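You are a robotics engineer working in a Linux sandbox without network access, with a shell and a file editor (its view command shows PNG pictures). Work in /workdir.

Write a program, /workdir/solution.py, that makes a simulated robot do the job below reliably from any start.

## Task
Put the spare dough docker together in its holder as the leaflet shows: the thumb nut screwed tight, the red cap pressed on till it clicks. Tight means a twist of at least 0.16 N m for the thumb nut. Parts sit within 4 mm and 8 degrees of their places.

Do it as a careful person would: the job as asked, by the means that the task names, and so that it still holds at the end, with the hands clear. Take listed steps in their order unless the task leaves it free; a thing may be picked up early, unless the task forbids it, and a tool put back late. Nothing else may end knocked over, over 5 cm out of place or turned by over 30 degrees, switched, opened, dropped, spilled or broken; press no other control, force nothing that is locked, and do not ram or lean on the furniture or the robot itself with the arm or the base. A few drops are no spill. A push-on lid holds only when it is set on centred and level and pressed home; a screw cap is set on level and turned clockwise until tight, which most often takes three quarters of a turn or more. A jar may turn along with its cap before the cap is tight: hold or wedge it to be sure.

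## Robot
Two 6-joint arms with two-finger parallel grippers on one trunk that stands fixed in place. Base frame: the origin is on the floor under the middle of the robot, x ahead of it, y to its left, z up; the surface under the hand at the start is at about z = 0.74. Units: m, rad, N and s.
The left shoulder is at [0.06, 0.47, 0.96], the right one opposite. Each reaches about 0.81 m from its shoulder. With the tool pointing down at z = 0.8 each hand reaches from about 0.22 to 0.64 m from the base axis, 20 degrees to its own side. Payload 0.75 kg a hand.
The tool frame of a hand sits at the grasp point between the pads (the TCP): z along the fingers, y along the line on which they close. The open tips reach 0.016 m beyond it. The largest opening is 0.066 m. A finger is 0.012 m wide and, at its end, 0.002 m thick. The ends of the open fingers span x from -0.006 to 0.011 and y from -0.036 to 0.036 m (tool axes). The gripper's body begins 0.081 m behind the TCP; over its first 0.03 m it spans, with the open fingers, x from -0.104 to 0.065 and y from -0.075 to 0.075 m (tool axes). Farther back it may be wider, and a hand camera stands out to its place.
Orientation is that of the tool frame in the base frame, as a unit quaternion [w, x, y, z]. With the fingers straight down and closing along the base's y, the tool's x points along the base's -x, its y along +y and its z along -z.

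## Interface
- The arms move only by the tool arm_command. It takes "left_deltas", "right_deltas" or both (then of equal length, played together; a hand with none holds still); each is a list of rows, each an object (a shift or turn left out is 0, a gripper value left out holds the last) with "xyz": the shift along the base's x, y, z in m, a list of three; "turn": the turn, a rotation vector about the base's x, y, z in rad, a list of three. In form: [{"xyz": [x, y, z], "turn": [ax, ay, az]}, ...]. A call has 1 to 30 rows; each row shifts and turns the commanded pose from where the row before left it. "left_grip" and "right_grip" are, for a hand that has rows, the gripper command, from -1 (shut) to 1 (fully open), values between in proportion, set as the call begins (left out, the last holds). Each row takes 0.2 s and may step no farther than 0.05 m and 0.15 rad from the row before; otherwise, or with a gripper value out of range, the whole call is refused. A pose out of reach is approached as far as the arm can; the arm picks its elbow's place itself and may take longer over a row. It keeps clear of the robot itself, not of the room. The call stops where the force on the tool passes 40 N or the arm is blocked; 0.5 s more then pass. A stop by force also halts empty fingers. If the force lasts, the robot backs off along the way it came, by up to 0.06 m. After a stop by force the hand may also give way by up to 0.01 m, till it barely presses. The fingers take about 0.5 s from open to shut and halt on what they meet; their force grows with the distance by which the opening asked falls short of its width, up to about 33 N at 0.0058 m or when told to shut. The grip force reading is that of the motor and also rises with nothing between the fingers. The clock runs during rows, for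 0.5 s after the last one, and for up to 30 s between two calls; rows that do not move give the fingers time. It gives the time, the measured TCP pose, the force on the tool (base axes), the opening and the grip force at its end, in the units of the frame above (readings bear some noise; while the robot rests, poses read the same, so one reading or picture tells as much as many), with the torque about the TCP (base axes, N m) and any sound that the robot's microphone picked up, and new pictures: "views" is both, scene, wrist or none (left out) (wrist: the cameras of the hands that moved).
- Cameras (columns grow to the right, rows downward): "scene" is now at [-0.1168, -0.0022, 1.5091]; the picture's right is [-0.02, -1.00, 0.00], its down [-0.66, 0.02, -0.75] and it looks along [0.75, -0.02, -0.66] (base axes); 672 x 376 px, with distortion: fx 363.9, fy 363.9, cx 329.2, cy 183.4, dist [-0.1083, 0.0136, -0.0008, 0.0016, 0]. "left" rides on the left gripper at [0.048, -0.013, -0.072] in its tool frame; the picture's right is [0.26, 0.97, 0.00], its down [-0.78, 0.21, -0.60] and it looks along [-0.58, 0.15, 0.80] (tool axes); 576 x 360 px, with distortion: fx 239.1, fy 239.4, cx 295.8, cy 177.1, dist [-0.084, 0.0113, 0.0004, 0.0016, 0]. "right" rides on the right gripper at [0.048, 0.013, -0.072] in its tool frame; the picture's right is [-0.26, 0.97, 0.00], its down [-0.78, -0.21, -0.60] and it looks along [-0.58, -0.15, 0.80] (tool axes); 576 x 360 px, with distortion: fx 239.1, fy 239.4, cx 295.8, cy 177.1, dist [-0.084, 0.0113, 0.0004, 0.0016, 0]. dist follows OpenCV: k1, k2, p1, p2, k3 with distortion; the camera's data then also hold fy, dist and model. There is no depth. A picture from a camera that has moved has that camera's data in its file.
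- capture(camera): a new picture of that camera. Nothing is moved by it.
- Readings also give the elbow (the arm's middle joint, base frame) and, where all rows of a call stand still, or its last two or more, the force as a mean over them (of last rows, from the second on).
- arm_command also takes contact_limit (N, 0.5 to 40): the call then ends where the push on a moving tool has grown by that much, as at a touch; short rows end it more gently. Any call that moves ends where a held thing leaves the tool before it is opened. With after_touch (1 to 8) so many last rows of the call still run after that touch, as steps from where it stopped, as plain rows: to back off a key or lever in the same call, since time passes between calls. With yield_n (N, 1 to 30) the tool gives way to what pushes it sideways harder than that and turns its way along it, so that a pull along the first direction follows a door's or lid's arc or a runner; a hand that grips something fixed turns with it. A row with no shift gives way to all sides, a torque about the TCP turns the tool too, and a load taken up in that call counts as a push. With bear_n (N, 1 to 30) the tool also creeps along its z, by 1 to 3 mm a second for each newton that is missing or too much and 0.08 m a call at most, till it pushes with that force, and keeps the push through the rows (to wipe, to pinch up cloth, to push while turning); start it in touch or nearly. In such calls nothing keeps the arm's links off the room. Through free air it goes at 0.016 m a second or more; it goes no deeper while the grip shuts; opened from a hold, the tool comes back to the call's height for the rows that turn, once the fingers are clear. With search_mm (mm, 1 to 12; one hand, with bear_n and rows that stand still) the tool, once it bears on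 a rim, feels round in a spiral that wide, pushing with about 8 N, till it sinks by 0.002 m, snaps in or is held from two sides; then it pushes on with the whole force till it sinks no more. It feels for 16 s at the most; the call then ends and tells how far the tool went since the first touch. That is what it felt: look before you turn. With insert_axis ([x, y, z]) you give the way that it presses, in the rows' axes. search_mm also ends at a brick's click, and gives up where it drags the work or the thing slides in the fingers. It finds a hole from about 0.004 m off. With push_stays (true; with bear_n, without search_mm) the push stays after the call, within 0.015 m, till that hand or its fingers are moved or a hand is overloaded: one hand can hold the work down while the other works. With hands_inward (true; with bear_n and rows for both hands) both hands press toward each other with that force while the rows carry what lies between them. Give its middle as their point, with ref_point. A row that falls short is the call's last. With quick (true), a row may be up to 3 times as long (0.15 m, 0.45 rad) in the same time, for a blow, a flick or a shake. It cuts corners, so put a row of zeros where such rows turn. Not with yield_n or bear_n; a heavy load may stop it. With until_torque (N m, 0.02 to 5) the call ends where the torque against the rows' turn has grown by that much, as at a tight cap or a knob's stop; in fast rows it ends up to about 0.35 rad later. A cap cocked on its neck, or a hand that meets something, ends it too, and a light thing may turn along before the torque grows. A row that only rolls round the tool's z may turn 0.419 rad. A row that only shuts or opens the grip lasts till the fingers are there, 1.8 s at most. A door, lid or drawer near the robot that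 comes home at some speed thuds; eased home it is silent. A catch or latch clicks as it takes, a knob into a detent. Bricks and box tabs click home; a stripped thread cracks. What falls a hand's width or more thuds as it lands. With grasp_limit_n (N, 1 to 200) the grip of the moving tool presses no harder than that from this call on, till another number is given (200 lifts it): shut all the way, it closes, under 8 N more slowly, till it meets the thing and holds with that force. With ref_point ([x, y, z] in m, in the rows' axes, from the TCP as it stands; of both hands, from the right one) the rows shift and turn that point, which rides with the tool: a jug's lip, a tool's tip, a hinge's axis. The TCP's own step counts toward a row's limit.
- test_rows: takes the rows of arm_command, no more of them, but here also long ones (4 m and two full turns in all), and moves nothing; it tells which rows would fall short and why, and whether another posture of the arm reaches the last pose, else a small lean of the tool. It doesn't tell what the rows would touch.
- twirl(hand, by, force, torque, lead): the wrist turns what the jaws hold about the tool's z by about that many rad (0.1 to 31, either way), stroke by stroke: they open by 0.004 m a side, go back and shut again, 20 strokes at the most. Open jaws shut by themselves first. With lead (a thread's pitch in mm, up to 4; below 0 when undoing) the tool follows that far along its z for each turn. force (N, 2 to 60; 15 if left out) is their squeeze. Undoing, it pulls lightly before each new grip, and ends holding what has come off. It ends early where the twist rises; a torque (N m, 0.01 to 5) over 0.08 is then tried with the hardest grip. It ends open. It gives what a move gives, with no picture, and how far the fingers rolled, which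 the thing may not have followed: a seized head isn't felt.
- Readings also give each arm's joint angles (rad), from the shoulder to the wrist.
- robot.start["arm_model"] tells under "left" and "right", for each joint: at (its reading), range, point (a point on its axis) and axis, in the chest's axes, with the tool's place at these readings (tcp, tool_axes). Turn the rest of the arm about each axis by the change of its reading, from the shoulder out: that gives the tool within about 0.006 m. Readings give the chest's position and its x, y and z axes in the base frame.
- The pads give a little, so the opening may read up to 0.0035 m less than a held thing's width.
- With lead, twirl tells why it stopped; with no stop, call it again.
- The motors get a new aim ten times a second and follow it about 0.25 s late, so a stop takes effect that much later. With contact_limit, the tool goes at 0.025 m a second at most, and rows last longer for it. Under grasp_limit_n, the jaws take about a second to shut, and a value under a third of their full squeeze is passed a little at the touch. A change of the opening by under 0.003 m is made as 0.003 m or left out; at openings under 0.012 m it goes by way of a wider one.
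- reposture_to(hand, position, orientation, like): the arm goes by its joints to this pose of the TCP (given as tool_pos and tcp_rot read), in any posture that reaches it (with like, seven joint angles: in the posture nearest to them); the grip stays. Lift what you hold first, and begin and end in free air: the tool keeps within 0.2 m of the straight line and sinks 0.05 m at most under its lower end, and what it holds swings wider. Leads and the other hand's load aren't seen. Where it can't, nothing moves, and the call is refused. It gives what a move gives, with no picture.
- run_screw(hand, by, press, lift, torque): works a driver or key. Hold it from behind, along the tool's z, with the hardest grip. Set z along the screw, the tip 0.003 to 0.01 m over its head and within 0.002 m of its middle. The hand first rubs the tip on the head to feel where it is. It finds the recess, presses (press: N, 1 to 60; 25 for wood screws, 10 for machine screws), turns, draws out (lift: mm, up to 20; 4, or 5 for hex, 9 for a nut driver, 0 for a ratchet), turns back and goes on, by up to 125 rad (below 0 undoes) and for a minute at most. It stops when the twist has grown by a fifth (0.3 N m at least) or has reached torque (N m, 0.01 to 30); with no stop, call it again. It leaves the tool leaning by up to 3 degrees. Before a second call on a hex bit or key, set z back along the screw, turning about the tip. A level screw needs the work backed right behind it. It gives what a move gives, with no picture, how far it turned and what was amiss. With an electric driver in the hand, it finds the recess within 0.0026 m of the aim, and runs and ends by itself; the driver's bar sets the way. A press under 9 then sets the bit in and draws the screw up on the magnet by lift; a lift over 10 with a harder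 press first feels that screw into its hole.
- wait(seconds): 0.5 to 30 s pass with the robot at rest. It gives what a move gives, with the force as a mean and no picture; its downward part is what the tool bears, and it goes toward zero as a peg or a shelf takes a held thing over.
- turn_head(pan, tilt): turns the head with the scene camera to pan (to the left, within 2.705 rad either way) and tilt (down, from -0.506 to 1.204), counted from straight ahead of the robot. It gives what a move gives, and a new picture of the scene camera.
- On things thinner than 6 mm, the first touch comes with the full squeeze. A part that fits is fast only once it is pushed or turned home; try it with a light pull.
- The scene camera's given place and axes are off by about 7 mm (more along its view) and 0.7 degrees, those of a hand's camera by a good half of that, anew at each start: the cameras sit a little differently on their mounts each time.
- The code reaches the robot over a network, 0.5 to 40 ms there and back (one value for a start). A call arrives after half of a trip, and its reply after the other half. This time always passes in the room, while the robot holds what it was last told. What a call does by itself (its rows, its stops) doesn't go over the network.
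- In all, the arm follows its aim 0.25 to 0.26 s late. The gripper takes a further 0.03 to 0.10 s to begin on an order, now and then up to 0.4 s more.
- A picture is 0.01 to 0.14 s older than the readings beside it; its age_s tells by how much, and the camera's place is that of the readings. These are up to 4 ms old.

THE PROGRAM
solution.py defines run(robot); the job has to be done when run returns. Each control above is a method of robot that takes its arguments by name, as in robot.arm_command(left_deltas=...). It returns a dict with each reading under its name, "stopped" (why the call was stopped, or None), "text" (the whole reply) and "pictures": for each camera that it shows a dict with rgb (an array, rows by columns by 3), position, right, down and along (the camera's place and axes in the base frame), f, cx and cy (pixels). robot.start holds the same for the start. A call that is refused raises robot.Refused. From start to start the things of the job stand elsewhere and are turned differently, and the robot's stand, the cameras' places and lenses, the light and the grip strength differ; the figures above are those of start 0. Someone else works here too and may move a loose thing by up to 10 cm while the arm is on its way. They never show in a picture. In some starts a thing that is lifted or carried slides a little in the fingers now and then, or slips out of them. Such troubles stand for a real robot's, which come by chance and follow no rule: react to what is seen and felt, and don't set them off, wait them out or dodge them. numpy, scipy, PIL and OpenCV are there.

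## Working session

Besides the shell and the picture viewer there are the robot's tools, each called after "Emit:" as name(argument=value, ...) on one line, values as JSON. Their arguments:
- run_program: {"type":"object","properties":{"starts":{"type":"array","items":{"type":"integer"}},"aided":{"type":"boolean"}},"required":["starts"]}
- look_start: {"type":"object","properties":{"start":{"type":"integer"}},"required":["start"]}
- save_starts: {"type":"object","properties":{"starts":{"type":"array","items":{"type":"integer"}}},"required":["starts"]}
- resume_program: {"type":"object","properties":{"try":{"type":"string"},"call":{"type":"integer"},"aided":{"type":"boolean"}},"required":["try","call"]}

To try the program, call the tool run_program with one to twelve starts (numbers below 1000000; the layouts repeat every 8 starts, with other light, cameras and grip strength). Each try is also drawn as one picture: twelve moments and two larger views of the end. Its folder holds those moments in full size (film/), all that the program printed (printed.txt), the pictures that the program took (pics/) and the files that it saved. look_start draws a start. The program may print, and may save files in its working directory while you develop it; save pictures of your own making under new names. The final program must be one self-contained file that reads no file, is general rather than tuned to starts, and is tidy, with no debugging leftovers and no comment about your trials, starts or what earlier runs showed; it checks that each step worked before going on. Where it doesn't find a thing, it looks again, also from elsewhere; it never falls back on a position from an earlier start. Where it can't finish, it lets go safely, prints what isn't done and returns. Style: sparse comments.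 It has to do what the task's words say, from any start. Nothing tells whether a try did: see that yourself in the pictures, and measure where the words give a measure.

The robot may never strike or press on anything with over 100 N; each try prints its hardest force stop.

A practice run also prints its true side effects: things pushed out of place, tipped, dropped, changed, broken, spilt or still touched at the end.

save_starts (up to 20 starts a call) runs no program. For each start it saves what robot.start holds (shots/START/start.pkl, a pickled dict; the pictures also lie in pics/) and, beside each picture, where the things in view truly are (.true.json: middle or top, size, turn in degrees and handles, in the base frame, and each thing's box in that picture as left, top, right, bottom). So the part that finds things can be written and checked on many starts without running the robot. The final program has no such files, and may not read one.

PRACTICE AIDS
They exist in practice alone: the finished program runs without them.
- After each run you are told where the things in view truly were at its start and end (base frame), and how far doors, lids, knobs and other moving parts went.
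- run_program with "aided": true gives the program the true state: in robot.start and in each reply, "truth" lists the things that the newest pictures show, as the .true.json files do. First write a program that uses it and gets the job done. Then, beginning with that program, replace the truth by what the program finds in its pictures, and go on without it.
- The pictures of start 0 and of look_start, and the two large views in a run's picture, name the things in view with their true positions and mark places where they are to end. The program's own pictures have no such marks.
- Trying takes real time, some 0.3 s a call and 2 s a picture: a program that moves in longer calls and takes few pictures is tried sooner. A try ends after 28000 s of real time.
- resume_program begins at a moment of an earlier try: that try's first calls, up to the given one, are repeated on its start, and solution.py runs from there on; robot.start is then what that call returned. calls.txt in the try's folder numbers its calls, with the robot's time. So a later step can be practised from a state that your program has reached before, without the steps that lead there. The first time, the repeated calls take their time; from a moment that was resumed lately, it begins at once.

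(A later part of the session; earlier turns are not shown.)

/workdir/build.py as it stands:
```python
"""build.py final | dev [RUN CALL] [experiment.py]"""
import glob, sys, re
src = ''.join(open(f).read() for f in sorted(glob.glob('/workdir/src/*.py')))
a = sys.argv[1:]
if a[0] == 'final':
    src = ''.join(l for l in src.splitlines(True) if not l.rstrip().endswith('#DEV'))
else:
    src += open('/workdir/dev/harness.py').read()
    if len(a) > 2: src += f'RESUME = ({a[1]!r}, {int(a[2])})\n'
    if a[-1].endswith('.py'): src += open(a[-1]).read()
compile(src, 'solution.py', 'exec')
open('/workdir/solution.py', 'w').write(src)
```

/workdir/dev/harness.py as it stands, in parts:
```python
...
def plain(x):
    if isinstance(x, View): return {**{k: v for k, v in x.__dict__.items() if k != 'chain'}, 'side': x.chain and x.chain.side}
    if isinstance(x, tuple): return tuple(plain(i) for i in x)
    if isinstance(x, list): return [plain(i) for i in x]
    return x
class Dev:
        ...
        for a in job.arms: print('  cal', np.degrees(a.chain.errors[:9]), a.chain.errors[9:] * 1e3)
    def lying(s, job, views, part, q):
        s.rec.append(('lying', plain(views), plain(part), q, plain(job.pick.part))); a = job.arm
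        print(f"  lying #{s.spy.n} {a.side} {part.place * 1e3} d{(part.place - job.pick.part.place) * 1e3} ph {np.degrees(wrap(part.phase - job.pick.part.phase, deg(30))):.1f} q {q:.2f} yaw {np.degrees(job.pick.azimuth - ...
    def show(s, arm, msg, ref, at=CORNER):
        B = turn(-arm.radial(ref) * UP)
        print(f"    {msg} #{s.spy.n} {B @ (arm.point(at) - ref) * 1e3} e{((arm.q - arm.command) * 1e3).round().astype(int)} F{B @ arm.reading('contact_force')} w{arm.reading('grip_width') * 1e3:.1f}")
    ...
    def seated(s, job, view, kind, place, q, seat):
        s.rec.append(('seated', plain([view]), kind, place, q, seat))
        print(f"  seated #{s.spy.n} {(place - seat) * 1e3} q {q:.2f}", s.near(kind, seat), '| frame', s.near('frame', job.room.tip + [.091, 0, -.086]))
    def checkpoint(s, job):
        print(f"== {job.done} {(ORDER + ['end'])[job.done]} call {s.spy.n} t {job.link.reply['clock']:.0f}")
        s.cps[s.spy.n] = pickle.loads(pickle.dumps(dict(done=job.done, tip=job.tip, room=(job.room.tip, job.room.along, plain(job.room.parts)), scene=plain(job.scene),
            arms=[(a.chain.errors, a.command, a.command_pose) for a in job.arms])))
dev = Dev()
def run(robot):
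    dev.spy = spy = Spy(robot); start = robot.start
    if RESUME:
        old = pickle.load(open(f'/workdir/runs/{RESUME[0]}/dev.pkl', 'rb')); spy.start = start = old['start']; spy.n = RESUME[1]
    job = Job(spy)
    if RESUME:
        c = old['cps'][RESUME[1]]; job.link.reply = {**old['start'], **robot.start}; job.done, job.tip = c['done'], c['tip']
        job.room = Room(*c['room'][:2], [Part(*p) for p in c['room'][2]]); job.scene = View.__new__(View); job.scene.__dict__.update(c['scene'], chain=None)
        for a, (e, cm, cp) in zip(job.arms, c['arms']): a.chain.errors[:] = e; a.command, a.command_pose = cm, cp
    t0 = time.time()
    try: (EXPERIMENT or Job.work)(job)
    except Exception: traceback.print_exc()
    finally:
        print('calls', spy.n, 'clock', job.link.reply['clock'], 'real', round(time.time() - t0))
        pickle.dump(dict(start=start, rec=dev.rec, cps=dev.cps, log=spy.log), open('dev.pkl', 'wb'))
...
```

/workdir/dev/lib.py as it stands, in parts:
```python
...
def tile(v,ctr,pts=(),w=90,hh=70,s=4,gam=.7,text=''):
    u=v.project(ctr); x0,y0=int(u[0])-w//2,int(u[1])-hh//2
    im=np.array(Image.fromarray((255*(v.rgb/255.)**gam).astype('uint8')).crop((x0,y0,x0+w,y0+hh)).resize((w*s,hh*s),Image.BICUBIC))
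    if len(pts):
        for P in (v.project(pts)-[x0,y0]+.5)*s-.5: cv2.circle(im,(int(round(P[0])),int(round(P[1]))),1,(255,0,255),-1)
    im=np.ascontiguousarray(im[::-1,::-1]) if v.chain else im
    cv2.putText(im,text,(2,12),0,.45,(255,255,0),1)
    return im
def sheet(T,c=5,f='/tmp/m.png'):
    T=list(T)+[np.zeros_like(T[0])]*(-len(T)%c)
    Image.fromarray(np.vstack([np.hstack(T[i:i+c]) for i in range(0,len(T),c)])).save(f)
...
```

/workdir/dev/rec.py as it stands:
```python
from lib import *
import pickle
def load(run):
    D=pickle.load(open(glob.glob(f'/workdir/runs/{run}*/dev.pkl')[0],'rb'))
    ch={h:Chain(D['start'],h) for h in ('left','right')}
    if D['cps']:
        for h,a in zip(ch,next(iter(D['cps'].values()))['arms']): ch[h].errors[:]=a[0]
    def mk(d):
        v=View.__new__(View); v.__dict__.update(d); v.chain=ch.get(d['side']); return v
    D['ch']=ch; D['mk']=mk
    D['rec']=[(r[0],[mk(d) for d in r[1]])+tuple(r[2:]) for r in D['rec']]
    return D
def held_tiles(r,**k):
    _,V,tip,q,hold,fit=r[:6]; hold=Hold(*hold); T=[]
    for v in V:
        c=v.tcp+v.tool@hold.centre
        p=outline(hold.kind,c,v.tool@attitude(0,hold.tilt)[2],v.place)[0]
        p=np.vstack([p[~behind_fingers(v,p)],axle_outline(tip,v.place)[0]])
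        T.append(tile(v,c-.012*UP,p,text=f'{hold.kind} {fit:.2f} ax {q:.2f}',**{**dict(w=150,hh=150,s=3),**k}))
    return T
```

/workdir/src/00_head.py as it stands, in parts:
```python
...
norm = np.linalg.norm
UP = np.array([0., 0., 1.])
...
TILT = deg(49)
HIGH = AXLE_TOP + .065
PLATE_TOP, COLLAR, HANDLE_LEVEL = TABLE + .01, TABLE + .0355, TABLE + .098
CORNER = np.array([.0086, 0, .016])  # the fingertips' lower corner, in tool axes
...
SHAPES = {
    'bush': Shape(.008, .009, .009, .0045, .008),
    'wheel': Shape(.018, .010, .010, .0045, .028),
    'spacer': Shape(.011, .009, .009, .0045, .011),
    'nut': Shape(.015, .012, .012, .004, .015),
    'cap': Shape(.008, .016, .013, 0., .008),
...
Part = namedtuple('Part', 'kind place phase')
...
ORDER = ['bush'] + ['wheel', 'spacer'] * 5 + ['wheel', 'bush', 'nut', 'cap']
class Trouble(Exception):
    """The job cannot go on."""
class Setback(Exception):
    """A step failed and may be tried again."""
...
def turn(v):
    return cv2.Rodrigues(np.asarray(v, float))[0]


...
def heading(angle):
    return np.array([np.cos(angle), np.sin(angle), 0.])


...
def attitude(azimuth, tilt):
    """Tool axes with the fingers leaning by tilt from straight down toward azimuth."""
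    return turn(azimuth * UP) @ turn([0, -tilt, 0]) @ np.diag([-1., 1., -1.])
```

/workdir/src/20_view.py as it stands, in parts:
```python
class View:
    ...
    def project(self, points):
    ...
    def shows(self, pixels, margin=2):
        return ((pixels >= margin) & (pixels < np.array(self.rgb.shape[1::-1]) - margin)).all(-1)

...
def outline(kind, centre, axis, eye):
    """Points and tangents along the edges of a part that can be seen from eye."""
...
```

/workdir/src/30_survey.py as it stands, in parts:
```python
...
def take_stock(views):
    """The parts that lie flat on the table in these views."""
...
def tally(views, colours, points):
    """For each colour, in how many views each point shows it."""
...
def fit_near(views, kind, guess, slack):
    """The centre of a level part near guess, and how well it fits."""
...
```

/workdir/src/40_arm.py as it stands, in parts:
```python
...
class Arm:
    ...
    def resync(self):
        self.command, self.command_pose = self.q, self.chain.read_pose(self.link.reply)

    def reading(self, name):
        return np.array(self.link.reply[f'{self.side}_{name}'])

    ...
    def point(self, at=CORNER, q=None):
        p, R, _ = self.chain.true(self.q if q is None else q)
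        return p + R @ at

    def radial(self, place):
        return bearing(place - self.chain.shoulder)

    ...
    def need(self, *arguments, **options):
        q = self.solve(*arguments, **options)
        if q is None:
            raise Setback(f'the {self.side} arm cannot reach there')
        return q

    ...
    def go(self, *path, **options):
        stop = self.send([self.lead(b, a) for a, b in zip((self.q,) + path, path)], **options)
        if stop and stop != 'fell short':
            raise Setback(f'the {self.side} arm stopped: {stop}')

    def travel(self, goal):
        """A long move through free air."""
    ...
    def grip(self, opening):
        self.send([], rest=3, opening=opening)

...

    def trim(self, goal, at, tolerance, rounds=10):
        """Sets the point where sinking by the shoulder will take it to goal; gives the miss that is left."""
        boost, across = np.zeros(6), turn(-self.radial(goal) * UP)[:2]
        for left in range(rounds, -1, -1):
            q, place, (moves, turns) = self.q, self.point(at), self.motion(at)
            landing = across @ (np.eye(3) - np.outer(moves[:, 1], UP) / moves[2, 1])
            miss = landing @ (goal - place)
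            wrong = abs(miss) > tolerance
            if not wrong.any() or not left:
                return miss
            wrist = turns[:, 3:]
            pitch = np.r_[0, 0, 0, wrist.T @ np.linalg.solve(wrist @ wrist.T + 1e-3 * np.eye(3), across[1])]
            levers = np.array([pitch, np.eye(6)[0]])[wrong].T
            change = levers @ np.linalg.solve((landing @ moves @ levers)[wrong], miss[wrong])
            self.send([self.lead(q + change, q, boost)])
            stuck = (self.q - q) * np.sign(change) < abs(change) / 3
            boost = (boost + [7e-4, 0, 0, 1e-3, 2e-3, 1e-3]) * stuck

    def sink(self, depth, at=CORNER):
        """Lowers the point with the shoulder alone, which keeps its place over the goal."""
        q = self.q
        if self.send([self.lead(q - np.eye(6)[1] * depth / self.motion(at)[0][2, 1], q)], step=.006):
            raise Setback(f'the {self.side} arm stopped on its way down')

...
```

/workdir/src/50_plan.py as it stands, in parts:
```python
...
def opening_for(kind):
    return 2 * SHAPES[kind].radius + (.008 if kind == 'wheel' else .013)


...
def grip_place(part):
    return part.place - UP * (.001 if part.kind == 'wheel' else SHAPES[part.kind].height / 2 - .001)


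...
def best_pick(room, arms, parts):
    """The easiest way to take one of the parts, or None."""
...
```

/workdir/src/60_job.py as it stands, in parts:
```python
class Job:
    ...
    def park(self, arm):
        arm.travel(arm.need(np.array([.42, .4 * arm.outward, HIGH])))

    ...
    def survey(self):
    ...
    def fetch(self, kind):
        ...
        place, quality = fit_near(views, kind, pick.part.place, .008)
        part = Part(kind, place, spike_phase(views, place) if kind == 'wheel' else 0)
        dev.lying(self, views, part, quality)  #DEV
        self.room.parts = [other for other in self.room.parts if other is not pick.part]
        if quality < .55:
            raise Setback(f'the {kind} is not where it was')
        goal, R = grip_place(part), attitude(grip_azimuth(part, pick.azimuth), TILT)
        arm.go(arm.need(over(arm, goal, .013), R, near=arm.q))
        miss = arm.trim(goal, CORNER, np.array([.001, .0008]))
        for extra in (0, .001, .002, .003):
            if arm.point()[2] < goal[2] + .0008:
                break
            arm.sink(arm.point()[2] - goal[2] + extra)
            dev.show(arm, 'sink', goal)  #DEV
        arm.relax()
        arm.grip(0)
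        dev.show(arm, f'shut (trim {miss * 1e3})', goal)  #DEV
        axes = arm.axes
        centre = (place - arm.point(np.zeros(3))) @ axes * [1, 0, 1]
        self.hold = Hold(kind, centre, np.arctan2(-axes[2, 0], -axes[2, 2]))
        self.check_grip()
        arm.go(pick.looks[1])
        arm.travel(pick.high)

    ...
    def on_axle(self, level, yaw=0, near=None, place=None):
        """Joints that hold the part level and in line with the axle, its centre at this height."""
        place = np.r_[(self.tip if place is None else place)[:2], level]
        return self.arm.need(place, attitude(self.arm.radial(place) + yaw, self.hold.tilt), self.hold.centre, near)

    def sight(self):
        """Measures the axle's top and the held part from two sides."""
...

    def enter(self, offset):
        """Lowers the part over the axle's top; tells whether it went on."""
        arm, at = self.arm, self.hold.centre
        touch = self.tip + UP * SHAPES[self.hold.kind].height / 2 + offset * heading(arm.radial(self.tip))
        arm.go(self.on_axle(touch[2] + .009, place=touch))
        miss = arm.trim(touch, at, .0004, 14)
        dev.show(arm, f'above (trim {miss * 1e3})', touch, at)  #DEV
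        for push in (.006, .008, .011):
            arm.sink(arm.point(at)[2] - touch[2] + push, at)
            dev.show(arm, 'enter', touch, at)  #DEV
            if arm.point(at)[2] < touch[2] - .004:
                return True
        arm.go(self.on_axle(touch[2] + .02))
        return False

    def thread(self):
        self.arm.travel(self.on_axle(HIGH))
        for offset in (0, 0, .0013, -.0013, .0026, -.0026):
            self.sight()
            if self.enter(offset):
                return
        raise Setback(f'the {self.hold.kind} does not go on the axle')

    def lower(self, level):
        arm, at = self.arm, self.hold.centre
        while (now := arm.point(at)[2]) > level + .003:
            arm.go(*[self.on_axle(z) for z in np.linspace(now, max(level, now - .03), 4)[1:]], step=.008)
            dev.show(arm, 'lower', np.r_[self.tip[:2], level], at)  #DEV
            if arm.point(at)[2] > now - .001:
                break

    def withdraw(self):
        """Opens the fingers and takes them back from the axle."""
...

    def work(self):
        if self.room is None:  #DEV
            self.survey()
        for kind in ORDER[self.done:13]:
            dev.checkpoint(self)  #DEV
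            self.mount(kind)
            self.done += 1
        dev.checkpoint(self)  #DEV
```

```bash
cd /workdir && python3 - <<'EOF'
import re
p='src/60_job.py'; s=open(p).read()
def swap(name, new):
    global s
    m=re.search(r'    def %s\(.*?(?=\n    def |\Z)'%name, s, re.S); assert m, name
    s=s[:m.start()]+new.strip('\n')+'\n'+s[m.end():]
swap('choose','''
    def refresh(self, views):
        """Forgets the parts that have gone from their places and adds those that are missing."""
        parts = [part for part in self.room.parts if not vacated(views, part)]
        for new in take_stock(views):
            wanted = ORDER[self.done:].count(new.kind) > sum(part.kind == new.kind for part in parts)
            if wanted and all(norm(new.place - part.place) > .012 for part in parts):
                parts.append(new)
        self.room.parts = parts

    def choose(self, kind):
        """Plans to take a part of this kind, looking with the head and, if none is found, with the hands."""
        for look in (self.overview, self.tour):
            self.refresh(look())
            pick = best_pick(self.room, self.arms, [part for part in self.room.parts if part.kind == kind])
            dev.chosen(self, pick)  #DEV
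            if pick:
                return pick
        raise Trouble(f'no {kind} was found within reach')
''')
swap('enter','''
    def enter(self, offset):
        """Lowers the part over the axle's top; tells whether it went on."""
        arm, at = self.arm, self.hold.centre
        touch = self.tip + UP * SHAPES[self.hold.kind].height / 2 + turn(arm.radial(self.tip) * UP) @ [*offset, 0]
        arm.go(self.on_axle(touch[2] + .009, place=touch))
        miss = arm.trim(touch, at, .0005, 8)
        dev.show(arm, f'above (trim {miss * 1e3})', touch, at)  #DEV
        for push in (.005, .007):
            arm.sink(arm.point(at)[2] - touch[2] + push, at)
            dev.show(arm, 'enter', touch, at)  #DEV
            if arm.point(at)[2] < touch[2] - .004:
                return True
        arm.sink(-.012, at)
        return False
''')
swap('thread','''
    def thread(self):
        self.arm.travel(self.on_axle(HIGH))
        for offsets in ([(0, 0)] * 2, [(0, 0), (-.0012, 0), (.0012, 0)], [(0, .0012), (0, -.0012), (-.0025, 0)]):
            self.sight()
            if any(self.enter(offset) for offset in offsets):
                return
        raise Setback(f'the {self.hold.kind} does not go on the axle')
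''')
swap('mount','''
    def put_back(self):
        arm, pick = self.arm, self.pick
        arm.travel(pick.high)
        arm.travel(pick.looks[1])
        arm.go(arm.need(grip_place(pick.part) + .003 * UP, attitude(pick.azimuth, TILT), near=arm.q), step=.008)
        arm.grip(opening_for(pick.part.kind))
        arm.go(pick.looks[1])

    def recover(self):
        """Takes the hand up and away, and lays down what it still holds."""
        arm = self.arm
        arm.resync()
        start = arm.point()
        if start[2] < HIGH - .03:
            arm.go(arm.need(start + .025 * UP, arm.axes, near=arm.q))
        arm.travel(arm.need(np.r_[start[:2], HIGH]))
        if self.hold and self.holding():
            self.put_back()
            arm.travel(self.pick.high)
        self.hold = None
        self.park(arm)

    def seat(self, kind):
        return np.r_[self.tip[:2], COLLAR + sum(SHAPES[k].height for k in ORDER[:self.done]) + SHAPES[kind].height / 2]

    def mount(self, kind):
        self.fetch(kind)
        self.thread()
        seat = self.seat(kind)
        self.lower(seat[2] + .002)
        view = self.withdraw()
        self.hold = None
        place, quality = fit_near([view], kind, seat, .002)
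        dev.seated(self, view, kind, place, quality, seat)  #DEV
        self.park(self.arm)
        if quality < .5:
            raise Setback(f'the {kind} is not on its seat')
''')
swap('work','''
    def work(self):
        if self.room is None:  #DEV
            self.survey()
        setbacks = 0
        while self.done < 13:
            dev.checkpoint(self)  #DEV
            try:
                self.mount(ORDER[self.done])
                self.done, setbacks = self.done + 1, 0
            except Setback as setback:
                print('SETBACK', setback)
                setbacks += 1
                if setbacks > 3:
                    raise Trouble(setback)
                self.recover()
        dev.checkpoint(self)  #DEV
''')
swap('check_grip','''
    def holding(self):
        return -.005 < self.arm.reading('grip_width') - 2 * SHAPES[self.hold.kind].radius < .002

    def check_grip(self):
        if not self.holding():
            raise Setback(f'the {self.hold.kind} is not in the fingers')
''')
s=s.replace("for extra in (0, .001, .002, .003):\n            if arm.point()[2] < goal[2] + .0008:","for extra in (0, .001):\n            if arm.point()[2] < goal[2] + .0008:")
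s=s.replace("miss = arm.trim(goal, CORNER, np.array([.001, .0008]))","miss = arm.trim(goal, CORNER, .001, 6)")
open(p,'w').write(s)
p='src/40_arm.py'; s=open(p).read()
s=s.replace("q)], step=.006):","q)], step=.03):").replace("def trim(self, goal, at, tolerance, rounds=10)","def trim(self, goal, at, tolerance, rounds)")
open(p,'w').write(s)
open('src/30_survey.py','a').write('''

def vacated(views, part):
    """Whether the views show bare table where the part lay."""
    points = part.place + [heading(angle) * SHAPES[part.kind].radius * .6 for angle in range(6)]
    shown = sum(view.shows(view.project(points)).sum() for view in views)
    return tally(views, ('table',), points).sum() > .7 * shown
''')
p='dev/harness.py'; s=open(p).read()
s=s.replace("    def lying(s","    def chosen(s, job, pick):\n        s.rec.append(('chosen', plain([job.scene]), plain(job.room.parts)))\n        n = [sum(p.kind == k for p in job.room.parts) - ORDER[job.done:].count(k) for k in SHAPES]\n        if any(n): print('  STOCK off', n)\n    def lying(s")
s=s.replace("print('calls', spy.n,","print(' ' * 2500 + '\\ncalls', spy.n,")
open(p,'w').write(s)
EOF
python3 build.py dev
```

```text
(no output)
```

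Emit:
run_program(starts=[8,9], aided=true)

```text
start 8: the program ran to its end; ended at 550 s after 482 calls; force stops 0; side effects: none; picture: runs/016_start8/film.png
truly, at the start (base frame, m): brass bush middle [0.665, -0.129, 0.744], turned -69.0 degrees; spiked wheel middle [0.421, 0.05, 0.745], turned -72.0 degrees; wheel spacer middle [0.48, -0.126, 0.744], turned -65.0 degrees; spiked wheel middle [0.421, 0.158, 0.745], turned -59.0 degrees; wheel spacer middle [0.548, -0.141, 0.744], turned -106.0 degrees; spiked wheel middle [0.475, 0.254, 0.745], turned -92.0 degrees; wheel spacer middle [0.518, -0.361, 0.744], turned -82.0 degrees; spiked wheel middle [0.525, 0.021, 0.745], turned -48.0 degrees; wheel spacer middle [0.535, -0.207, 0.744], turned -79.0 degrees; spiked wheel middle [0.563, 0.134, 0.745], turned -75.0 degrees; wheel spacer middle [0.59, -0.275, 0.744], turned -83.0 degrees; spiked wheel middle [0.6, 0.237, 0.745], turned -36.0 degrees; brass bush middle [0.607, -0.228, 0.744], turned -76.0 degrees; thumb nut middle [0.356, -0.3, 0.746], turned -129.0 degrees; axle cap middle [0.547, -0.299, 0.748], turned -114.0 degrees; docker frame middle [0.626, -0.07, 0.838], turned -90.0 degrees
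truly, at the end (base frame, m): brass bush middle [0.534, -0.07, 0.893], turned -94.0 degrees; spiked wheel middle [0.534, -0.07, 0.809], turned -61.0 degrees; spiked wheel middle [0.534, -0.07, 0.79], turned -66.0 degrees; wheel spacer middle [0.534, -0.07, 0.874], turned -118.0 degrees; spiked wheel middle [0.534, -0.07, 0.827], turned -125.0 degrees; wheel spacer middle [0.534, -0.07, 0.856], turned -71.0 degrees; spiked wheel middle [0.534, -0.07, 0.865], turned -65.0 degrees; wheel spacer middle [0.534, -0.07, 0.818], turned -65.0 degrees; spiked wheel middle [0.534, -0.07, 0.884], turned -94.0 degrees; wheel spacer middle [0.534, -0.07, 0.837], turned -72.0 degrees; spiked wheel middle [0.534, -0.07, 0.846], turned -73.0 degrees; thumb nut middle [0.356, -0.3, 0.746], turned -129.0 degrees; axle cap middle [0.547, -0.299, 0.748], turned -114.0 degrees; docker frame middle [0.625, -0.071, 0.838], turned -90.0 degrees
                                                                                                                                                                                                                                                                                                                                                                                                                                                                                                                                                                                                                                                                                                                                                                                                                                                                                                                                                                                                                                                                                                                                                                                                                                                                                                                                                                                                                                                                                                                     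                                                                                                                                                                                                                                                                                                                                                                                                                                                                                                                                                                                                                                                                                                                                                                                                                                                                                                                                                                                                                                               
calls 476 clock 549.6 real 800

start 9: the program ran to its end; ended at 567 s after 506 calls; force stops 0; side effects: none; picture: runs/016_start9/film.png
truly, at the start (base frame, m): brass bush middle [0.647, -0.11, 0.744], turned -117.0 degrees; spiked wheel middle [0.453, 0.054, 0.745], turned -116.0 degrees; wheel spacer middle [0.438, -0.065, 0.744], turned -87.0 degrees; spiked wheel middle [0.463, 0.176, 0.745], turned -105.0 degrees; wheel spacer middle [0.381, -0.038, 0.744], turned -103.0 degrees; spiked wheel middle [0.478, 0.386, 0.745], turned -43.0 degrees; wheel spacer middle [0.391, -0.153, 0.744], turned -60.0 degrees; spiked wheel middle [0.58, 0.123, 0.745], turned -75.0 degrees; wheel spacer middle [0.5, -0.108, 0.744], turned -34.0 degrees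; spiked wheel middle [0.586, 0.241, 0.745], turned -38.0 degrees; wheel spacer middle [0.55, -0.088, 0.744], turned -78.0 degrees; spiked wheel middle [0.583, 0.391, 0.745], turned -50.0 degrees; brass bush middle [0.597, -0.043, 0.744], turned -88.0 degrees; thumb nut middle [0.522, -0.32, 0.746], turned -118.0 degrees; axle cap middle [0.6, -0.242, 0.748], turned -68.0 degrees; docker frame middle [0.626, 0.03, 0.838], turned -90.0 degrees
truly, at the end (base frame, m): spiked wheel middle [0.534, 0.029, 0.809], turned -103.0 degrees; wheel spacer middle [0.534, 0.029, 0.818], turned -73.0 degrees; spiked wheel middle [0.534, 0.03, 0.827], turned -105.0 degrees; wheel spacer middle [0.534, 0.03, 0.856], turned -110.0 degrees; spiked wheel middle [0.534, 0.03, 0.846], turned -88.0 degrees; spiked wheel middle [0.534, 0.03, 0.884], turned -57.0 degrees; wheel spacer middle [0.534, 0.03, 0.837], turned -18.0 degrees; spiked wheel middle [0.534, 0.029, 0.79], turned -58.0 degrees; wheel spacer middle [0.534, 0.03, 0.874], turned -87.0 degrees; spiked wheel middle [0.534, 0.03, 0.865], turned -89.0 degrees; thumb nut middle [0.522, -0.32, 0.746], turned -118.0 degrees; axle cap middle [0.6, -0.242, 0.748], turned -68.0 degrees; dough docker leaflet middle [0.805, 0.3, 0.873], turned -105.0 degrees
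                                                                                                                                                                                                                                                                                                                                                                                                                                                                                                                                                                                                                                                                                                                                                                                                                                                                                                                                                                                                                                                                                                                                                                                                                                                                                                                                                                                                                                                                                                                                                                                                                                                                                                                                                                                                                                                                                                                                                                                                                                                                                                                                                                                                                                                                                                                                                                                                                                                                                                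                                                                    
calls 501 clock 567.4 real 964
```

```bash
cd /workdir && cp -r src bak/src_$(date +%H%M); for s in 8 9; do grep -E "==|SETB|STOCK|REFUSED|!" runs/016_start$s/printed.txt | cut -c1-150 | tr '\n' '|'; echo; grep -E "sight" runs/016_start$s/printed.txt | cut -c1-170; done
```

```text
== 0 bush call 35 t 34|   REFUSED 50 reposture_to it found no way there; nothing moved|== 1 wheel call 71 t 84|== 2 spacer call 106 t 127|== 3 wheel call 142 t 167|   REFUSED 156 reposture_to it found no way there; nothing moved|== 4 spacer call 174 t 208|== 5 wheel call 207 t 244|   REFUSED 220 reposture_to it found no way there; nothing moved|== 6 spacer call 245 t 289|== 7 wheel call 277 t 324|== 8 spacer call 309 t 360|== 9 wheel call 344 t 398|   REFUSED 356 reposture_to it found no way there; nothing moved|== 10 spacer call 380 t 442|   REFUSED 393 reposture_to it found no way there; nothing moved|== 11 wheel call 414 t 481|   REFUSED 427 reposture_to it found no way there; nothing moved|== 12 bush call 444 t 515|== 13 nut call 476 t 550|
  sight #56 tip [539.3 -68.9 923.4] d[-0.3 -0.  -0.6] q 0.88 hold [ 6.  -0.  13.7] 47.0 d[ 0.2 -0.   0.6] -0.3 q 0.89 T[-3.5 -0.7 -0.4] yaw -42.0 tilt 0
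  sight #92 tip [539.2 -66.5 922.8] d[-1.9  1.5 -0.7] q 0.88 hold [ 8.1 -0.1 16.5] 45.6 d[ 1.7 -0.1  1.1] -1.2 q 0.80 T[-4.  -2.1  1. ] yaw -65.0 tilt 1
  sight #127 tip [539.5 -66.6 923.3] d[ 0.2 -0.3  0.5] q 0.70 hold [ 5.8 -0.  13.3] 47.0 d[-0.4 -0.   0.8] 0.0 q 0.90 T[-3.3 -1.  -0.1] yaw -62.0 tilt 1
  sight #162 tip [538.3 -66.1 922.8] d[-1.1 -0.6 -0.5] q 0.93 hold [ 8.1 -0.  16.5] 47.6 d[-1.2 -0.   0.8] 0.2 q 0.80 T[-4.3 -2.1  1.2] yaw -65.0 tilt 0
  sight #194 tip [538.8 -66.7 923.3] d[ 0.1 -0.7  0.5] q 0.70 hold [ 6.9 -0.  13. ] 47.4 d[-0.  -0.  -0.3] -0.0 q 0.90 T[-3.7 -0.7 -0.4] yaw -65.0 tilt 0
  sight #226 tip [538.5 -67.  922.6] d[ 0.1 -0.5 -0.7] q 0.90 hold [ 8.3 -0.  16.5] 47.2 d[ 0.7 -0.   1.1] -0.6 q 0.76 T[-4.5 -2.4  0.5] yaw -126.0 tilt 0
  sight #263 tip [538.9 -66.6 923.3] d[0.6 0.1 0.7] q 0.86 hold [ 5.4 -0.  14. ] 47.3 d[ 0.4 -0.  -0.3] 0.1 q 0.83 T[-4.4 -1.9  0.1] yaw -61.0 tilt 0
  sight #296 tip [538.2 -67.9 923. ] d[ 0.5 -1.4 -0.3] q 0.95 hold [ 7.9 -0.  17.6] 47.3 d[ 2.2 -0.   1. ] -0.4 q 0.73 T[-4.5 -1.3  0.8] yaw -66.0 tilt 0
  sight #330 tip [538.4 -66.7 923.8] d[1.  0.7 0.8] q 0.83 hold [ 5.3 -0.  13.9] 46.3 d[ 0.1 -0.   0.1] -0.2 q 0.91 T[-4.  -1.4  0.2] yaw -59.0 tilt 0
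  sight #362 tip [538.3 -67.4 922.8] d[ 0.4 -0.6 -1. ] q 0.92 hold [ 8.1 -0.  16.5] 48.1 d[ 1.5 -0.   1.1] -0.4 q 0.77 T[-4.1 -1.4  1.2] yaw -66.0 tilt 0
  sight #399 tip [538.9 -66.6 923.3] d[0.9 0.3 0.5] q 0.77 hold [ 8.  -0.  12.4] 47.3 d[-0.6 -0.   0.1] -0.1 q 0.90 T[-4.2 -1.4  0.4] yaw -112.0 tilt 0
  sight #433 tip [538.6 -67.5 922.7] d[ 0.5 -0.8 -0.6] q 0.94 hold [10.7  0.  17.1] 50.9 d[2.5 0.  0.7] 2.6 q 0.43 T[-3.9 -1.7 -1.1] yaw -95.0 tilt 4
  sight #465 tip [538.6 -67.1 923.6] d[0.3 0.3 0.9] q 0.89 hold [ 9.   0.  15.3] 47.2 d[-0.2  0.  -1.4] -0.7 q 0.92 T[-3.2 -1.1 -0. ] yaw -91.0 tilt 0
== 0 bush call 35 t 34|== 1 wheel call 67 t 78|== 2 spacer call 99 t 114|== 3 wheel call 130 t 152|SETBACK the wheel is not where it was|== 3 wheel call 140 t 162|   REFUSED 153 reposture_to it found no way there; nothing moved|== 4 spacer call 172 t 200|== 5 wheel call 211 t 244|   REFUSED 223 reposture_to it found no way there; nothing moved|== 6 spacer call 242 t 279|== 7 wheel call 274 t 315|   REFUSED 288 reposture_to it found no way there; nothing moved|== 8 spacer call 308 t 354|SETBACK the spacer is not where it was|== 8 spacer call 318 t 364|== 9 wheel call 355 t 403|SETBACK the wheel is not where it was|== 9 wheel call 365 t 413|== 10 spacer call 397 t 446|   REFUSED 409 reposture_to it found no way there; nothing moved|== 11 wheel call 425 t 480|== 12 bush call 461 t 520|SETBACK the bush is not where it was|== 12 bush call 471 t 532|   REFUSED 483 reposture_to it found no way there; nothing moved|== 13 nut call 501 t 567|
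  sight #54 tip [531.3  25.4 923.4] d[-2.5 -0.5 -0.6] q 0.73 hold [ 5.4 -0.2 14.8] 47.1 d[ 1.6 -0.2  0.2] -1.2 q 0.89 T[ 2.4  4.4 -0.1] yaw -84.0 tilt 0
  sight #86 tip [531.3  25.6 923.4] d[-0.1  0.2 -0. ] q 0.88 hold [ 8.2  0.  16.8] 47.3 d[2.3 0.  1.1] 0.0 q 0.67 T[ 2.8  2.1 -0.7] yaw -61.0 tilt 1
  sight #118 tip [530.8  26.2 923.3] d[ 0.1  0.7 -0.1] q 0.81 hold [ 6.5 -0.2 13.6] 45.6 d[-0.4 -0.2  0.3] -0.5 q 0.84 T[2.9 4.4 0.3] yaw -56.0 tilt 0
  sight #159 tip [531.6  25.7 923.6] d[0.8 0.2 0.3] q 0.91 hold [ 8.5  0.  16. ] 48.4 d[0.3 0.  0.7] -0.1 q 0.73 T[ 2.8  2.3 -0.6] yaw -120.0 tilt 0
  sight #191 tip [530.3  23.1 923.5] d[-2.8 -0.9 -0. ] q 0.81 hold [ 6.3 -0.2 13.9] 47.0 d[-0.2 -0.2  0.4] -0.5 q 0.85 T[3.2 4.2 0.5] yaw -86.0 tilt 0
  sight #229 tip [530.9  26.  923.6] d[-1.5  2.6  0. ] q 0.81 hold [ 8.2  0.  16.5] 47.6 d[1.8 0.  0.9] -0.3 q 0.73 T[ 2.6  2.5 -0.6] yaw -122.0 tilt 1
  sight #262 tip [530.8  27.4 923.3] d[ 0.9  1.1 -0.3] q 0.77 hold [ 9.3 -0.2 10.7] 48.3 d[-3.  -0.2  2.3] -0.4 q 0.86 T[2.6 3.8 0.1] yaw -27.0 tilt 0
  sight #294 tip [531.1  25.9 923.4] d[ 1.2 -0.9  0.1] q 0.91 hold [ 8.   0.1 16.8] 46.3 d[2.4 0.1 0.9] -0.1 q 0.66 T[ 2.9  2.  -0.2] yaw -91.0 tilt 0
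  sight #337 tip [530.8  26.5 923.1] d[ 0.2  0.6 -0.4] q 0.83 hold [ 5.8 -0.2 14.4] 46.8 d[ 0.9 -0.2 -0.6] -0.4 q 0.85 T[ 3.2  4.4 -0.1] yaw -108.0 tilt 1
  sight #384 tip [531.   26.1 923.6] d[ 0.4 -0.2  0.5] q 0.83 hold [ 8.2  0.1 16.7] 47.6 d[1.3 0.1 1. ] -0.0 q 0.70 T[2.9 1.9 0.1] yaw -91.0 tilt 0
  sight #415 tip [530.8  27.  923.3] d[ 0.5  0.8 -0.3] q 0.82 hold [ 6.9 -0.2 13.2] 48.0 d[ 1.  -0.2  1.2] -0.5 q 0.84 T[2.8 4.  0.3] yaw -82.0 tilt 1
  sight #443 tip [530.9  26.1 923.7] d[ 0.7 -0.6  0.4] q 0.92 hold [ 8.3  0.  16.6] 47.9 d[1.2 0.  0.5] -0.1 q 0.73 T[ 2.4  2.  -0.2] yaw -60.0 tilt 0
  sight #489 tip [531.1  27.  923.1] d[ 0.8  0.5 -0.6] q 0.89 hold [ 7.3 -0.2 13.8] 46.8 d[-0.6 -0.2  0.1] -1.1 q 0.79 T[2.5 3.9 0.1] yaw -94.0 tilt 0
```

```bash
cd /workdir && for s in 8 9; do grep -E "==|above|enter|seated|SETB" runs/016_start$s/printed.txt | sed -E 's/ e\[[^]]*\]//; s/ w[0-9.]*$//; s/\| frame.*//; s/ call.*//; s/#[0-9]+ //; s/  +/ /g; s/\(trim [^)]*\)//; s/ yaw.*//' | tr '\n' ' ' | sed 's/==/\n/g'; echo; done
```

```text
 0 bush  above  [ 0.3 -0.4 5.8] F[ 1.5 0.3 -0.5]  enter [-0.9 -0.6 -8.8] F[-2.6 -0.8 0.1]  seated [-2. -0.5 1.2] q 0.69 T[-3.3 -1.1 0. ] 
 1 wheel  above  [ 0. -0.2 1.3] F[ 2.6 0.9 -0.3]  enter [ -1.2 -0.2 -11.6] F[-8.1 0. -0.8]  seated [-0.6 -0. -0.3] q 0.80 T[-4.2 -2.5 0.5] 
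 2 spacer  above  [-0.2 0.3 5.6] F[ 4.1 -0.4 0.7]  enter [-2.6 -0.3 -5. ] F[-0.4 0.5 1.6]  seated [-0.2 -1.3 -0.2] q 0.85 T[-5.5 -3.4 0. ] 
 3 wheel  above  [-0.1 -0.5 3.5] F[ 0.5 -0.9 2.4]  enter [ -0.9 0.6 -10.1] F[-4.1 -1. 1.1]  seated [-0.7 0.1 -0.3] q 0.75 T[-4.3 -2.9 0.5] 
 4 spacer  above  [ 0.1 -0.4 8.2] F[1.8 0.2 0. ]  enter [-1.8 -0.3 -8. ] F[-3.2 0.2 0.6]  seated [-1. 0. -0.8] q 0.82 T[-4.8 -3.3 0. ] 
 5 wheel  above  [-0.9 0.5 -0.8] F[-5.2 0.1 -1. ]  enter [-1.4 0.2 -7.3] F[-1.8 0.9 0.7]  seated [-0.8 0.7 -0.9] q 0.74 T[-4.5 -2. 0.5] 
 6 spacer  above  [0.2 0. 4.7] F[2.1 0.6 0.3]  enter [-0.9 0. -6.6] F[0.5 0.1 2.3]  seated [-0.3 -0.6 -0.9] q 0.84 T[-4.9 -3.4 0. ] 
 7 wheel  above  [ 0.2 -0.3 4.1] F[ 1.2 0.8 -1.5]  enter [-0.6 1. -7.8] F[-3.2 0.7 0.7]  seated [ 0.9 1.5 -1.1] q 0.80 T[-4.2 -0.1 -0.5] 
 8 spacer  above  [0.3 0.3 5.9] F[ 1. 0.1 -0.2]  enter [ 0.2 0.9 -6.6] F[-0.5 -0.3 1.2]  seated [ 0.5 -0.7 -0.8] q 0.85 T[-4.4 -2.3 0. ] 
 9 wheel  above  [ 0.9 -0.8 3.6] F[ 3.1 -1.4 0.3]  enter [ 0.5 -0.9 -7.9] F[-1. -0.5 1.1]  seated [ 0.3 1.3 -1.3] q 0.72 T[-4.3 -0.6 -0.5] 
 10 spacer  above  [ 0.7 -0.1 9.1] F[0.8 1.1 0.2]  enter [-0.5 0. -9.9] F[-4.4 -0.1 0.4]  seated [ 0.3 -1.5 -0.9] q 0.83 T[-3.9 -3.4 -1. ] 
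 11 wheel  above  [ 0.2 -0.4 7.6] F[-2.8 0.2 -0.8]  enter [-1.2 0. -5.2] F[ 0.6 -0.8 0.5]  seated [ 0.5 0.6 -1.4] q 0.75 T[-4.6 -1.5 -0.5] 
 12 bush  above  [ 0. -0.4 5.7] F[ 3.5 -0.3 0.1]  enter [-1.2 -0.2 -5.9] F[ 0.4 -0.3 2.6]  seated [ 0.3 -1.1 -1.5] q 0.91 T[-4.6 -2.9 -1. ] 
 13 nut 

 0 bush  above  [-0.1 0.2 4.9] F[ 1.2 -0.2 2. ]  enter [-0.9 -0. -8.8] F[-4.1 -0.6 0.1]  seated [-1. 2.7 0.4] q 0.78 T[2.7 3.6 0. ] 
 1 wheel  above  [0. 0.1 7. ] F[ 1.6 -0.7 -0.3]  enter [-1.2 0.5 -7.1] F[-2.6 -0.3 0.4]  seated [0.3 1.4 0.3] q 0.74 T[2.7 4.4 0.5] 
 2 spacer  above  [ 0.2 -0.3 4.7] F[0.7 0.7 1.6]  enter [ -1.3 -0.9 -10.6] F[-5.4 -0.1 -0.4]  seated [-0.5 2.2 0.4] q 0.82 T[3.2 2.8 0. ] 
 3 wheel SETBACK the wheel is not where it was 
 3 wheel  above  [0.4 0.3 7. ] F[ 2.3 -0.1 -0.9]  enter [-0.1 0.1 -7.6] F[-2.3 -0.4 0.4]  seated [0.9 0.6 0.4] q 0.72 T[2.4 3.3 0.5] 
 4 spacer  above  [0.1 0.1 5.5] F[1.1 0.3 0.6]  enter [ 0.1 -0.2 -1.9] F[-0.6 0.2 4.3]  enter [ 0.2 -0.3 -2.1] F[-0.8 -0.2 4.4]  above  [0.3 0.1 6.1] F[ 2.8 -0.1 0.8]  enter [ 0.4 -0.2 -2.4] F[-3.7 -0.1 3.9]  enter [ 0.2 -0.6 -6.7] F[0.6 0.3 2.2]  seated [0.4 3. 0.1] q 0.85 T[3.7 5.9 0. ] 
 5 wheel  above  [0.7 0. 9.3] F[ 3.3 -0.5 0.9]  enter [ 0. 0.2 -6.6] F[-1.3 0.2 -0.5]  seated [ 1. 2.7 -0.3] q 0.67 T[3.1 5. 0.5] 
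 6 spacer  above  [ 0.1 -0.3 4.3] F[ 3.3 -0.7 0.4]  enter [-0.8 -0.6 -7.2] F[-0.4 -0.1 1.1]  seated [ 1.3 -1.4 -1.2] q 0.83 T[3.2 0.6 0. ] 
 7 wheel  above  [0.1 0.2 7.2] F[-2.2 0.6 -1.8]  enter [-0.1 0.1 -8.1] F[-2.4 -0.4 0.9]  seated [ 0.8 1.9 -0.5] q 0.75 T[ 2.9 5.1 -0.5] 
 8 spacer SETBACK the spacer is not where it was 
 8 spacer  above  [1.2 0.1 3.9] F[3.3 0.3 0.8]  enter [ -0.1 0. -12.1] F[-4.2 0.3 0.6]  seated [ 1.4 -0.9 -1.1] q 0.85 T[3.2 1.5 0. ] 
 9 wheel SETBACK the wheel is not where it was 
 9 wheel  above  [0.5 0.4 6.1] F[2.4 0.2 0.3]  enter [-0. 0.8 -6.1] F[-0.1 0. 0.8]  seated [ 0.7 2.4 -0.7] q 0.75 T[ 3. 4.9 -0.5] 
 10 spacer  above  [-0.1 -0.2 4.6] F[0.1 0.9 1.4]  enter [-1.3 -1.1 -9.2] F[-2.9 0.8 1.4]  seated [ 1.8 -1.8 -1.5] q 0.80 T[ 3.2 1. -1. ] 
 11 wheel  above  [0.1 0.1 6. ] F[ 0.4 0.4 -1.4]  enter [-0.3 0.3 -5.2] F[-0.1 0.3 1.4]  seated [ 0.7 2.5 -0.7] q 0.66 T[ 3.1 4.9 -0.5] 
 12 bush SETBACK the bush is not where it was 
 12 bush  above  [0.6 0.4 2.5] F[ 4.2 -0.7 0.3]  enter [-0.7 -0.1 -7.5] F[-0.2 -0.7 1.6]  seated [ 1.4 0.5 -1.6] q 0.73 T[ 2.9 3. -1. ] 
 13 nut 
```

```bash
cd /workdir && for s in 8 9; do grep -E "lying|shut" runs/016_start$s/printed.txt | sed -E 's/ e\[[^]]*\]//; s/#[0-9]+ //; s/  +/ /g; s/\(trim [^)]*\)//; s/ yaw [-0-9.]* tilt 0//; s/F\[[^]]*\]//' | tr '\n' ' ' | sed 's/lying/\n/g'; echo; done
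```

```text
 
 right [ 611.4 -226.5 744.3] d[-0.4 0.3 -0.2] ph 0.0 q 0.82 yaw -15 clr 3 T[-4.4 -1.5 -0.3]  shut  [0.4 0.8 0.7]  w15.0  
 left [425. 159.5 743.8] d[ 1.1 0. -1.2] ph 0.4 q 0.74 yaw -3 clr 4 T[-4. -1.5 1.2]  shut  [1. 1.7 2.1]  w32.9  
 right [ 484.4 -123.9 743.8] d[ 0.5 0.6 -0.7] ph 0.0 q 0.82 yaw -0 clr 4 T[-4.4 -2.1 0.2]  shut  [-0.3 -0.8 0.5]  w20.5  
 left [425.1 50.8 743.7] d[ 0.1 -0. -1.3] ph 0.1 q 0.58 yaw -8 clr 4 T[-4.1 -0.8 1.3]  shut  [-1.8 -0.1 1.8]  w32.9  
 right [ 538.9 -206.1 744.4] d[ 0.1 0.3 -0.1] ph 0.0 q 0.88 yaw -0 clr 4 T[-3.9 -0.9 -0.4]  shut  [ 1. 1.3 -0.1]  w20.5  
 left [479.1 256.3 743.4] d[ 1.6 1.1 -1.6] ph 0.5 q 0.65 yaw 10 clr 4 T[-4.1 -2.3 1.6]  shut  [0.2 0. 2.2]  w32.9  
 right [ 594. -273.1 744.3] d[-0.1 0.3 -0.2] ph 0.0 q 0.84 yaw -0 clr 4 T[-4. -1.9 -0.3]  shut  [-0.3 0.1 -0.5]  w20.5  
 left [605.7 240.2 742.7] d[ 2.4 1.5 -2.3] ph 0.6 q 0.66 yaw 2 clr 4 T[-5.7 -3.2 2.3]  shut  [ 0.6 -0.2 2.5]  w32.9  
 right [ 523.3 -359.6 744.1] d[ 0.6 0.1 -0.4] ph 0.0 q 0.85 yaw 0 clr 4 T[-5.3 -1.4 -0.1]  shut  [-0.6 -0.5 -0.3]  w20.7  
 left [529.2 24.3 743. ] d[ 0.9 1.7 -2. ] ph -0.3 q 0.66 yaw 11 clr 4 T[-4.2 -3.3 2. ]  shut  [0.7 0.5 2. ]  w32.9  
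 right [ 552.6 -139.5 744.2] d[ 0.6 0.2 -0.3] ph 0.0 q 0.85 yaw 15 clr 4 T[-4.6 -1.5 -0.2]  shut  [ 1.9 -0.7 0.7]  w20.7  
 left [568.2 136.5 742.7] d[ 2.3 0.8 -2.3] ph 0.5 q 0.72 yaw 3 clr 4 T[-5.2 -2.5 2.3]  shut  [ 3.2 -2.5 4. ]  w32.9  
 right [ 668.9 -127.9 744.7] d[-0.8 2.9 0.2] ph 0.0 q 0.85 yaw 30 clr 1 T[-3.9 -1.1 -0.7]  shut  [ 1.8 -2.1 2. ]  w14.7 
 
 right [ 643.6 -114.7 743. ] d[-1.4 -1.8 -1.5] ph 0.0 q 0.64 yaw -15 clr 4 T[3.4 4.7 1. ]  shut  [ 0.3 -0.3 0.4]  w14.6  
 left [584.3 238.1 743.1] d[ 1.8 -1.2 -1.9] ph -0.2 q 0.63 yaw 1 clr 4 T[1.7 2.9 1.9]  shut  [ 1.6 -1. 2.3]  w32.9  
 right [ 388. -156.4 743.1] d[ 0.6 -0.4 -1.4] ph 0.0 q 0.82 yaw 0 clr 4 T[3. 3.4 0.9]  shut  [-0.2 0.3 0.6]  w20.4  
 left [450.4 50.2 744.3] d[-0. -1.7 -0.7] ph 0.1 q 0.53 yaw 7 clr 4 T[2.6 3.8 0.7]  
 left [450.7 50.2 744.3] d[ 0.4 -2.7 -0.7] ph 1.1 q 0.58 yaw 6 clr 4 T[2.3 3.8 0.7]  shut  [ 0.4 -0.7 1.7]  w32.9  
 right [435.7 -68.1 743.2] d[ 0.5 -0.8 -1.3] ph 0.0 q 0.90 yaw 0 clr 4 T[2.3 3.1 0.8]  shut  [-0.2 -0.2 0.8]  w20.4  
 left [461.4 172. 743.6] d[ 1.2 -2.1 -1.4] ph -0.4 q 0.56 yaw 7 clr 4 T[1.6 4. 1.4]  shut  [1.2 0.9 1.9]  w32.9  
 right [ 500. -111.1 741.1] d[ 3. 0.1 -3.4] ph 0.0 q 0.60 yaw 0 clr 4 T[0. 3.1 2.9]  shut  [ 1.6 -0.4 2.9]  w20.2  
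 left [477.8 384.5 742.8] d[ 3. 0. -2.2] ph -0.2 q 0.55 yaw 14 clr 4 T[0.2 1.5 2.2]  shut  [ 1.6 -0.5 1.9]  w32.9  
 right [377.2 -41.8 743.9] d[-0.6 -1. -0.6] ph 0.0 q 0.48 yaw 0 clr 4 T[3.8 3.8 0.1]  
 right [377.2 -42.1 744.2] d[-0.9 -3.2 -0.3] ph 0.0 q 0.68 yaw 0 clr 4 T[ 3.8 4.1 -0.2]  shut  [ 0.2 0.6 -0.3]  w20.7  
 left [582.1 389.5 743. ] d[ 1.4 -3.4 -2. ] ph -4.3 q 0.55 yaw 8 clr 4 T[0.9 1.5 2. ]  
 left [582.4 389.4 742.7] d[ 3.8 0.6 -2.3] ph 1.2 q 0.62 yaw 3 clr 4 T[0.6 1.6 2.3]  shut  [ 0.6 -0.3 2.2]  w32.9  
 right [545.4 -91.2 742.6] d[-1.9 -1. -1.9] ph 0.0 q 0.88 yaw 15 clr 4 T[4.6 3.2 1.4]  shut  [ 2.2 -0.4 1.6]  w20.4  
 left [577.7 119.1 744.2] d[ 0.2 -1.9 -0.8] ph 0.1 q 0.64 yaw -26 clr 4 T[2.3 3.9 0.8]  shut  [0.7 0.3 1.6]  w32.9  
 right [593.8 -38.7 745.9] d[-0.9 7.3 1.4] ph 0.0 q 0.22 yaw 14 clr 4 T[-59.8 68.7 34.1] yaw -88.0 tilt 1  
 right [533.6 -93.5 742.6] d[ 0.5 -2.2 -1.9] ph 0.0 q 0.83 yaw 15 clr 4 T[4.4 3.5 1.4]  shut  [-0. 0.7 1.2]  w14.6 
```

```bash
cd /workdir && cat > /tmp/a.py <<'EOF'
import sys; sys.path.insert(0,'/workdir/dev')
from rec import *
D=load('016_start9'); T=[]
for r in D['rec']:
    if r[0]=='lying' and r[3]<.61 and r[3]>.3:
        p=Part(*r[2])
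        for v in r[1]: T.append(tile(v,p.place,outline(p.kind,p.place,UP,v.place)[0],w=120,hh=90,s=3,text=f'{p.kind} {r[3]:.2f}'))
sheet(T[:12],4)
EOF
python3 /tmp/a.py
```

```text
(no output)
```

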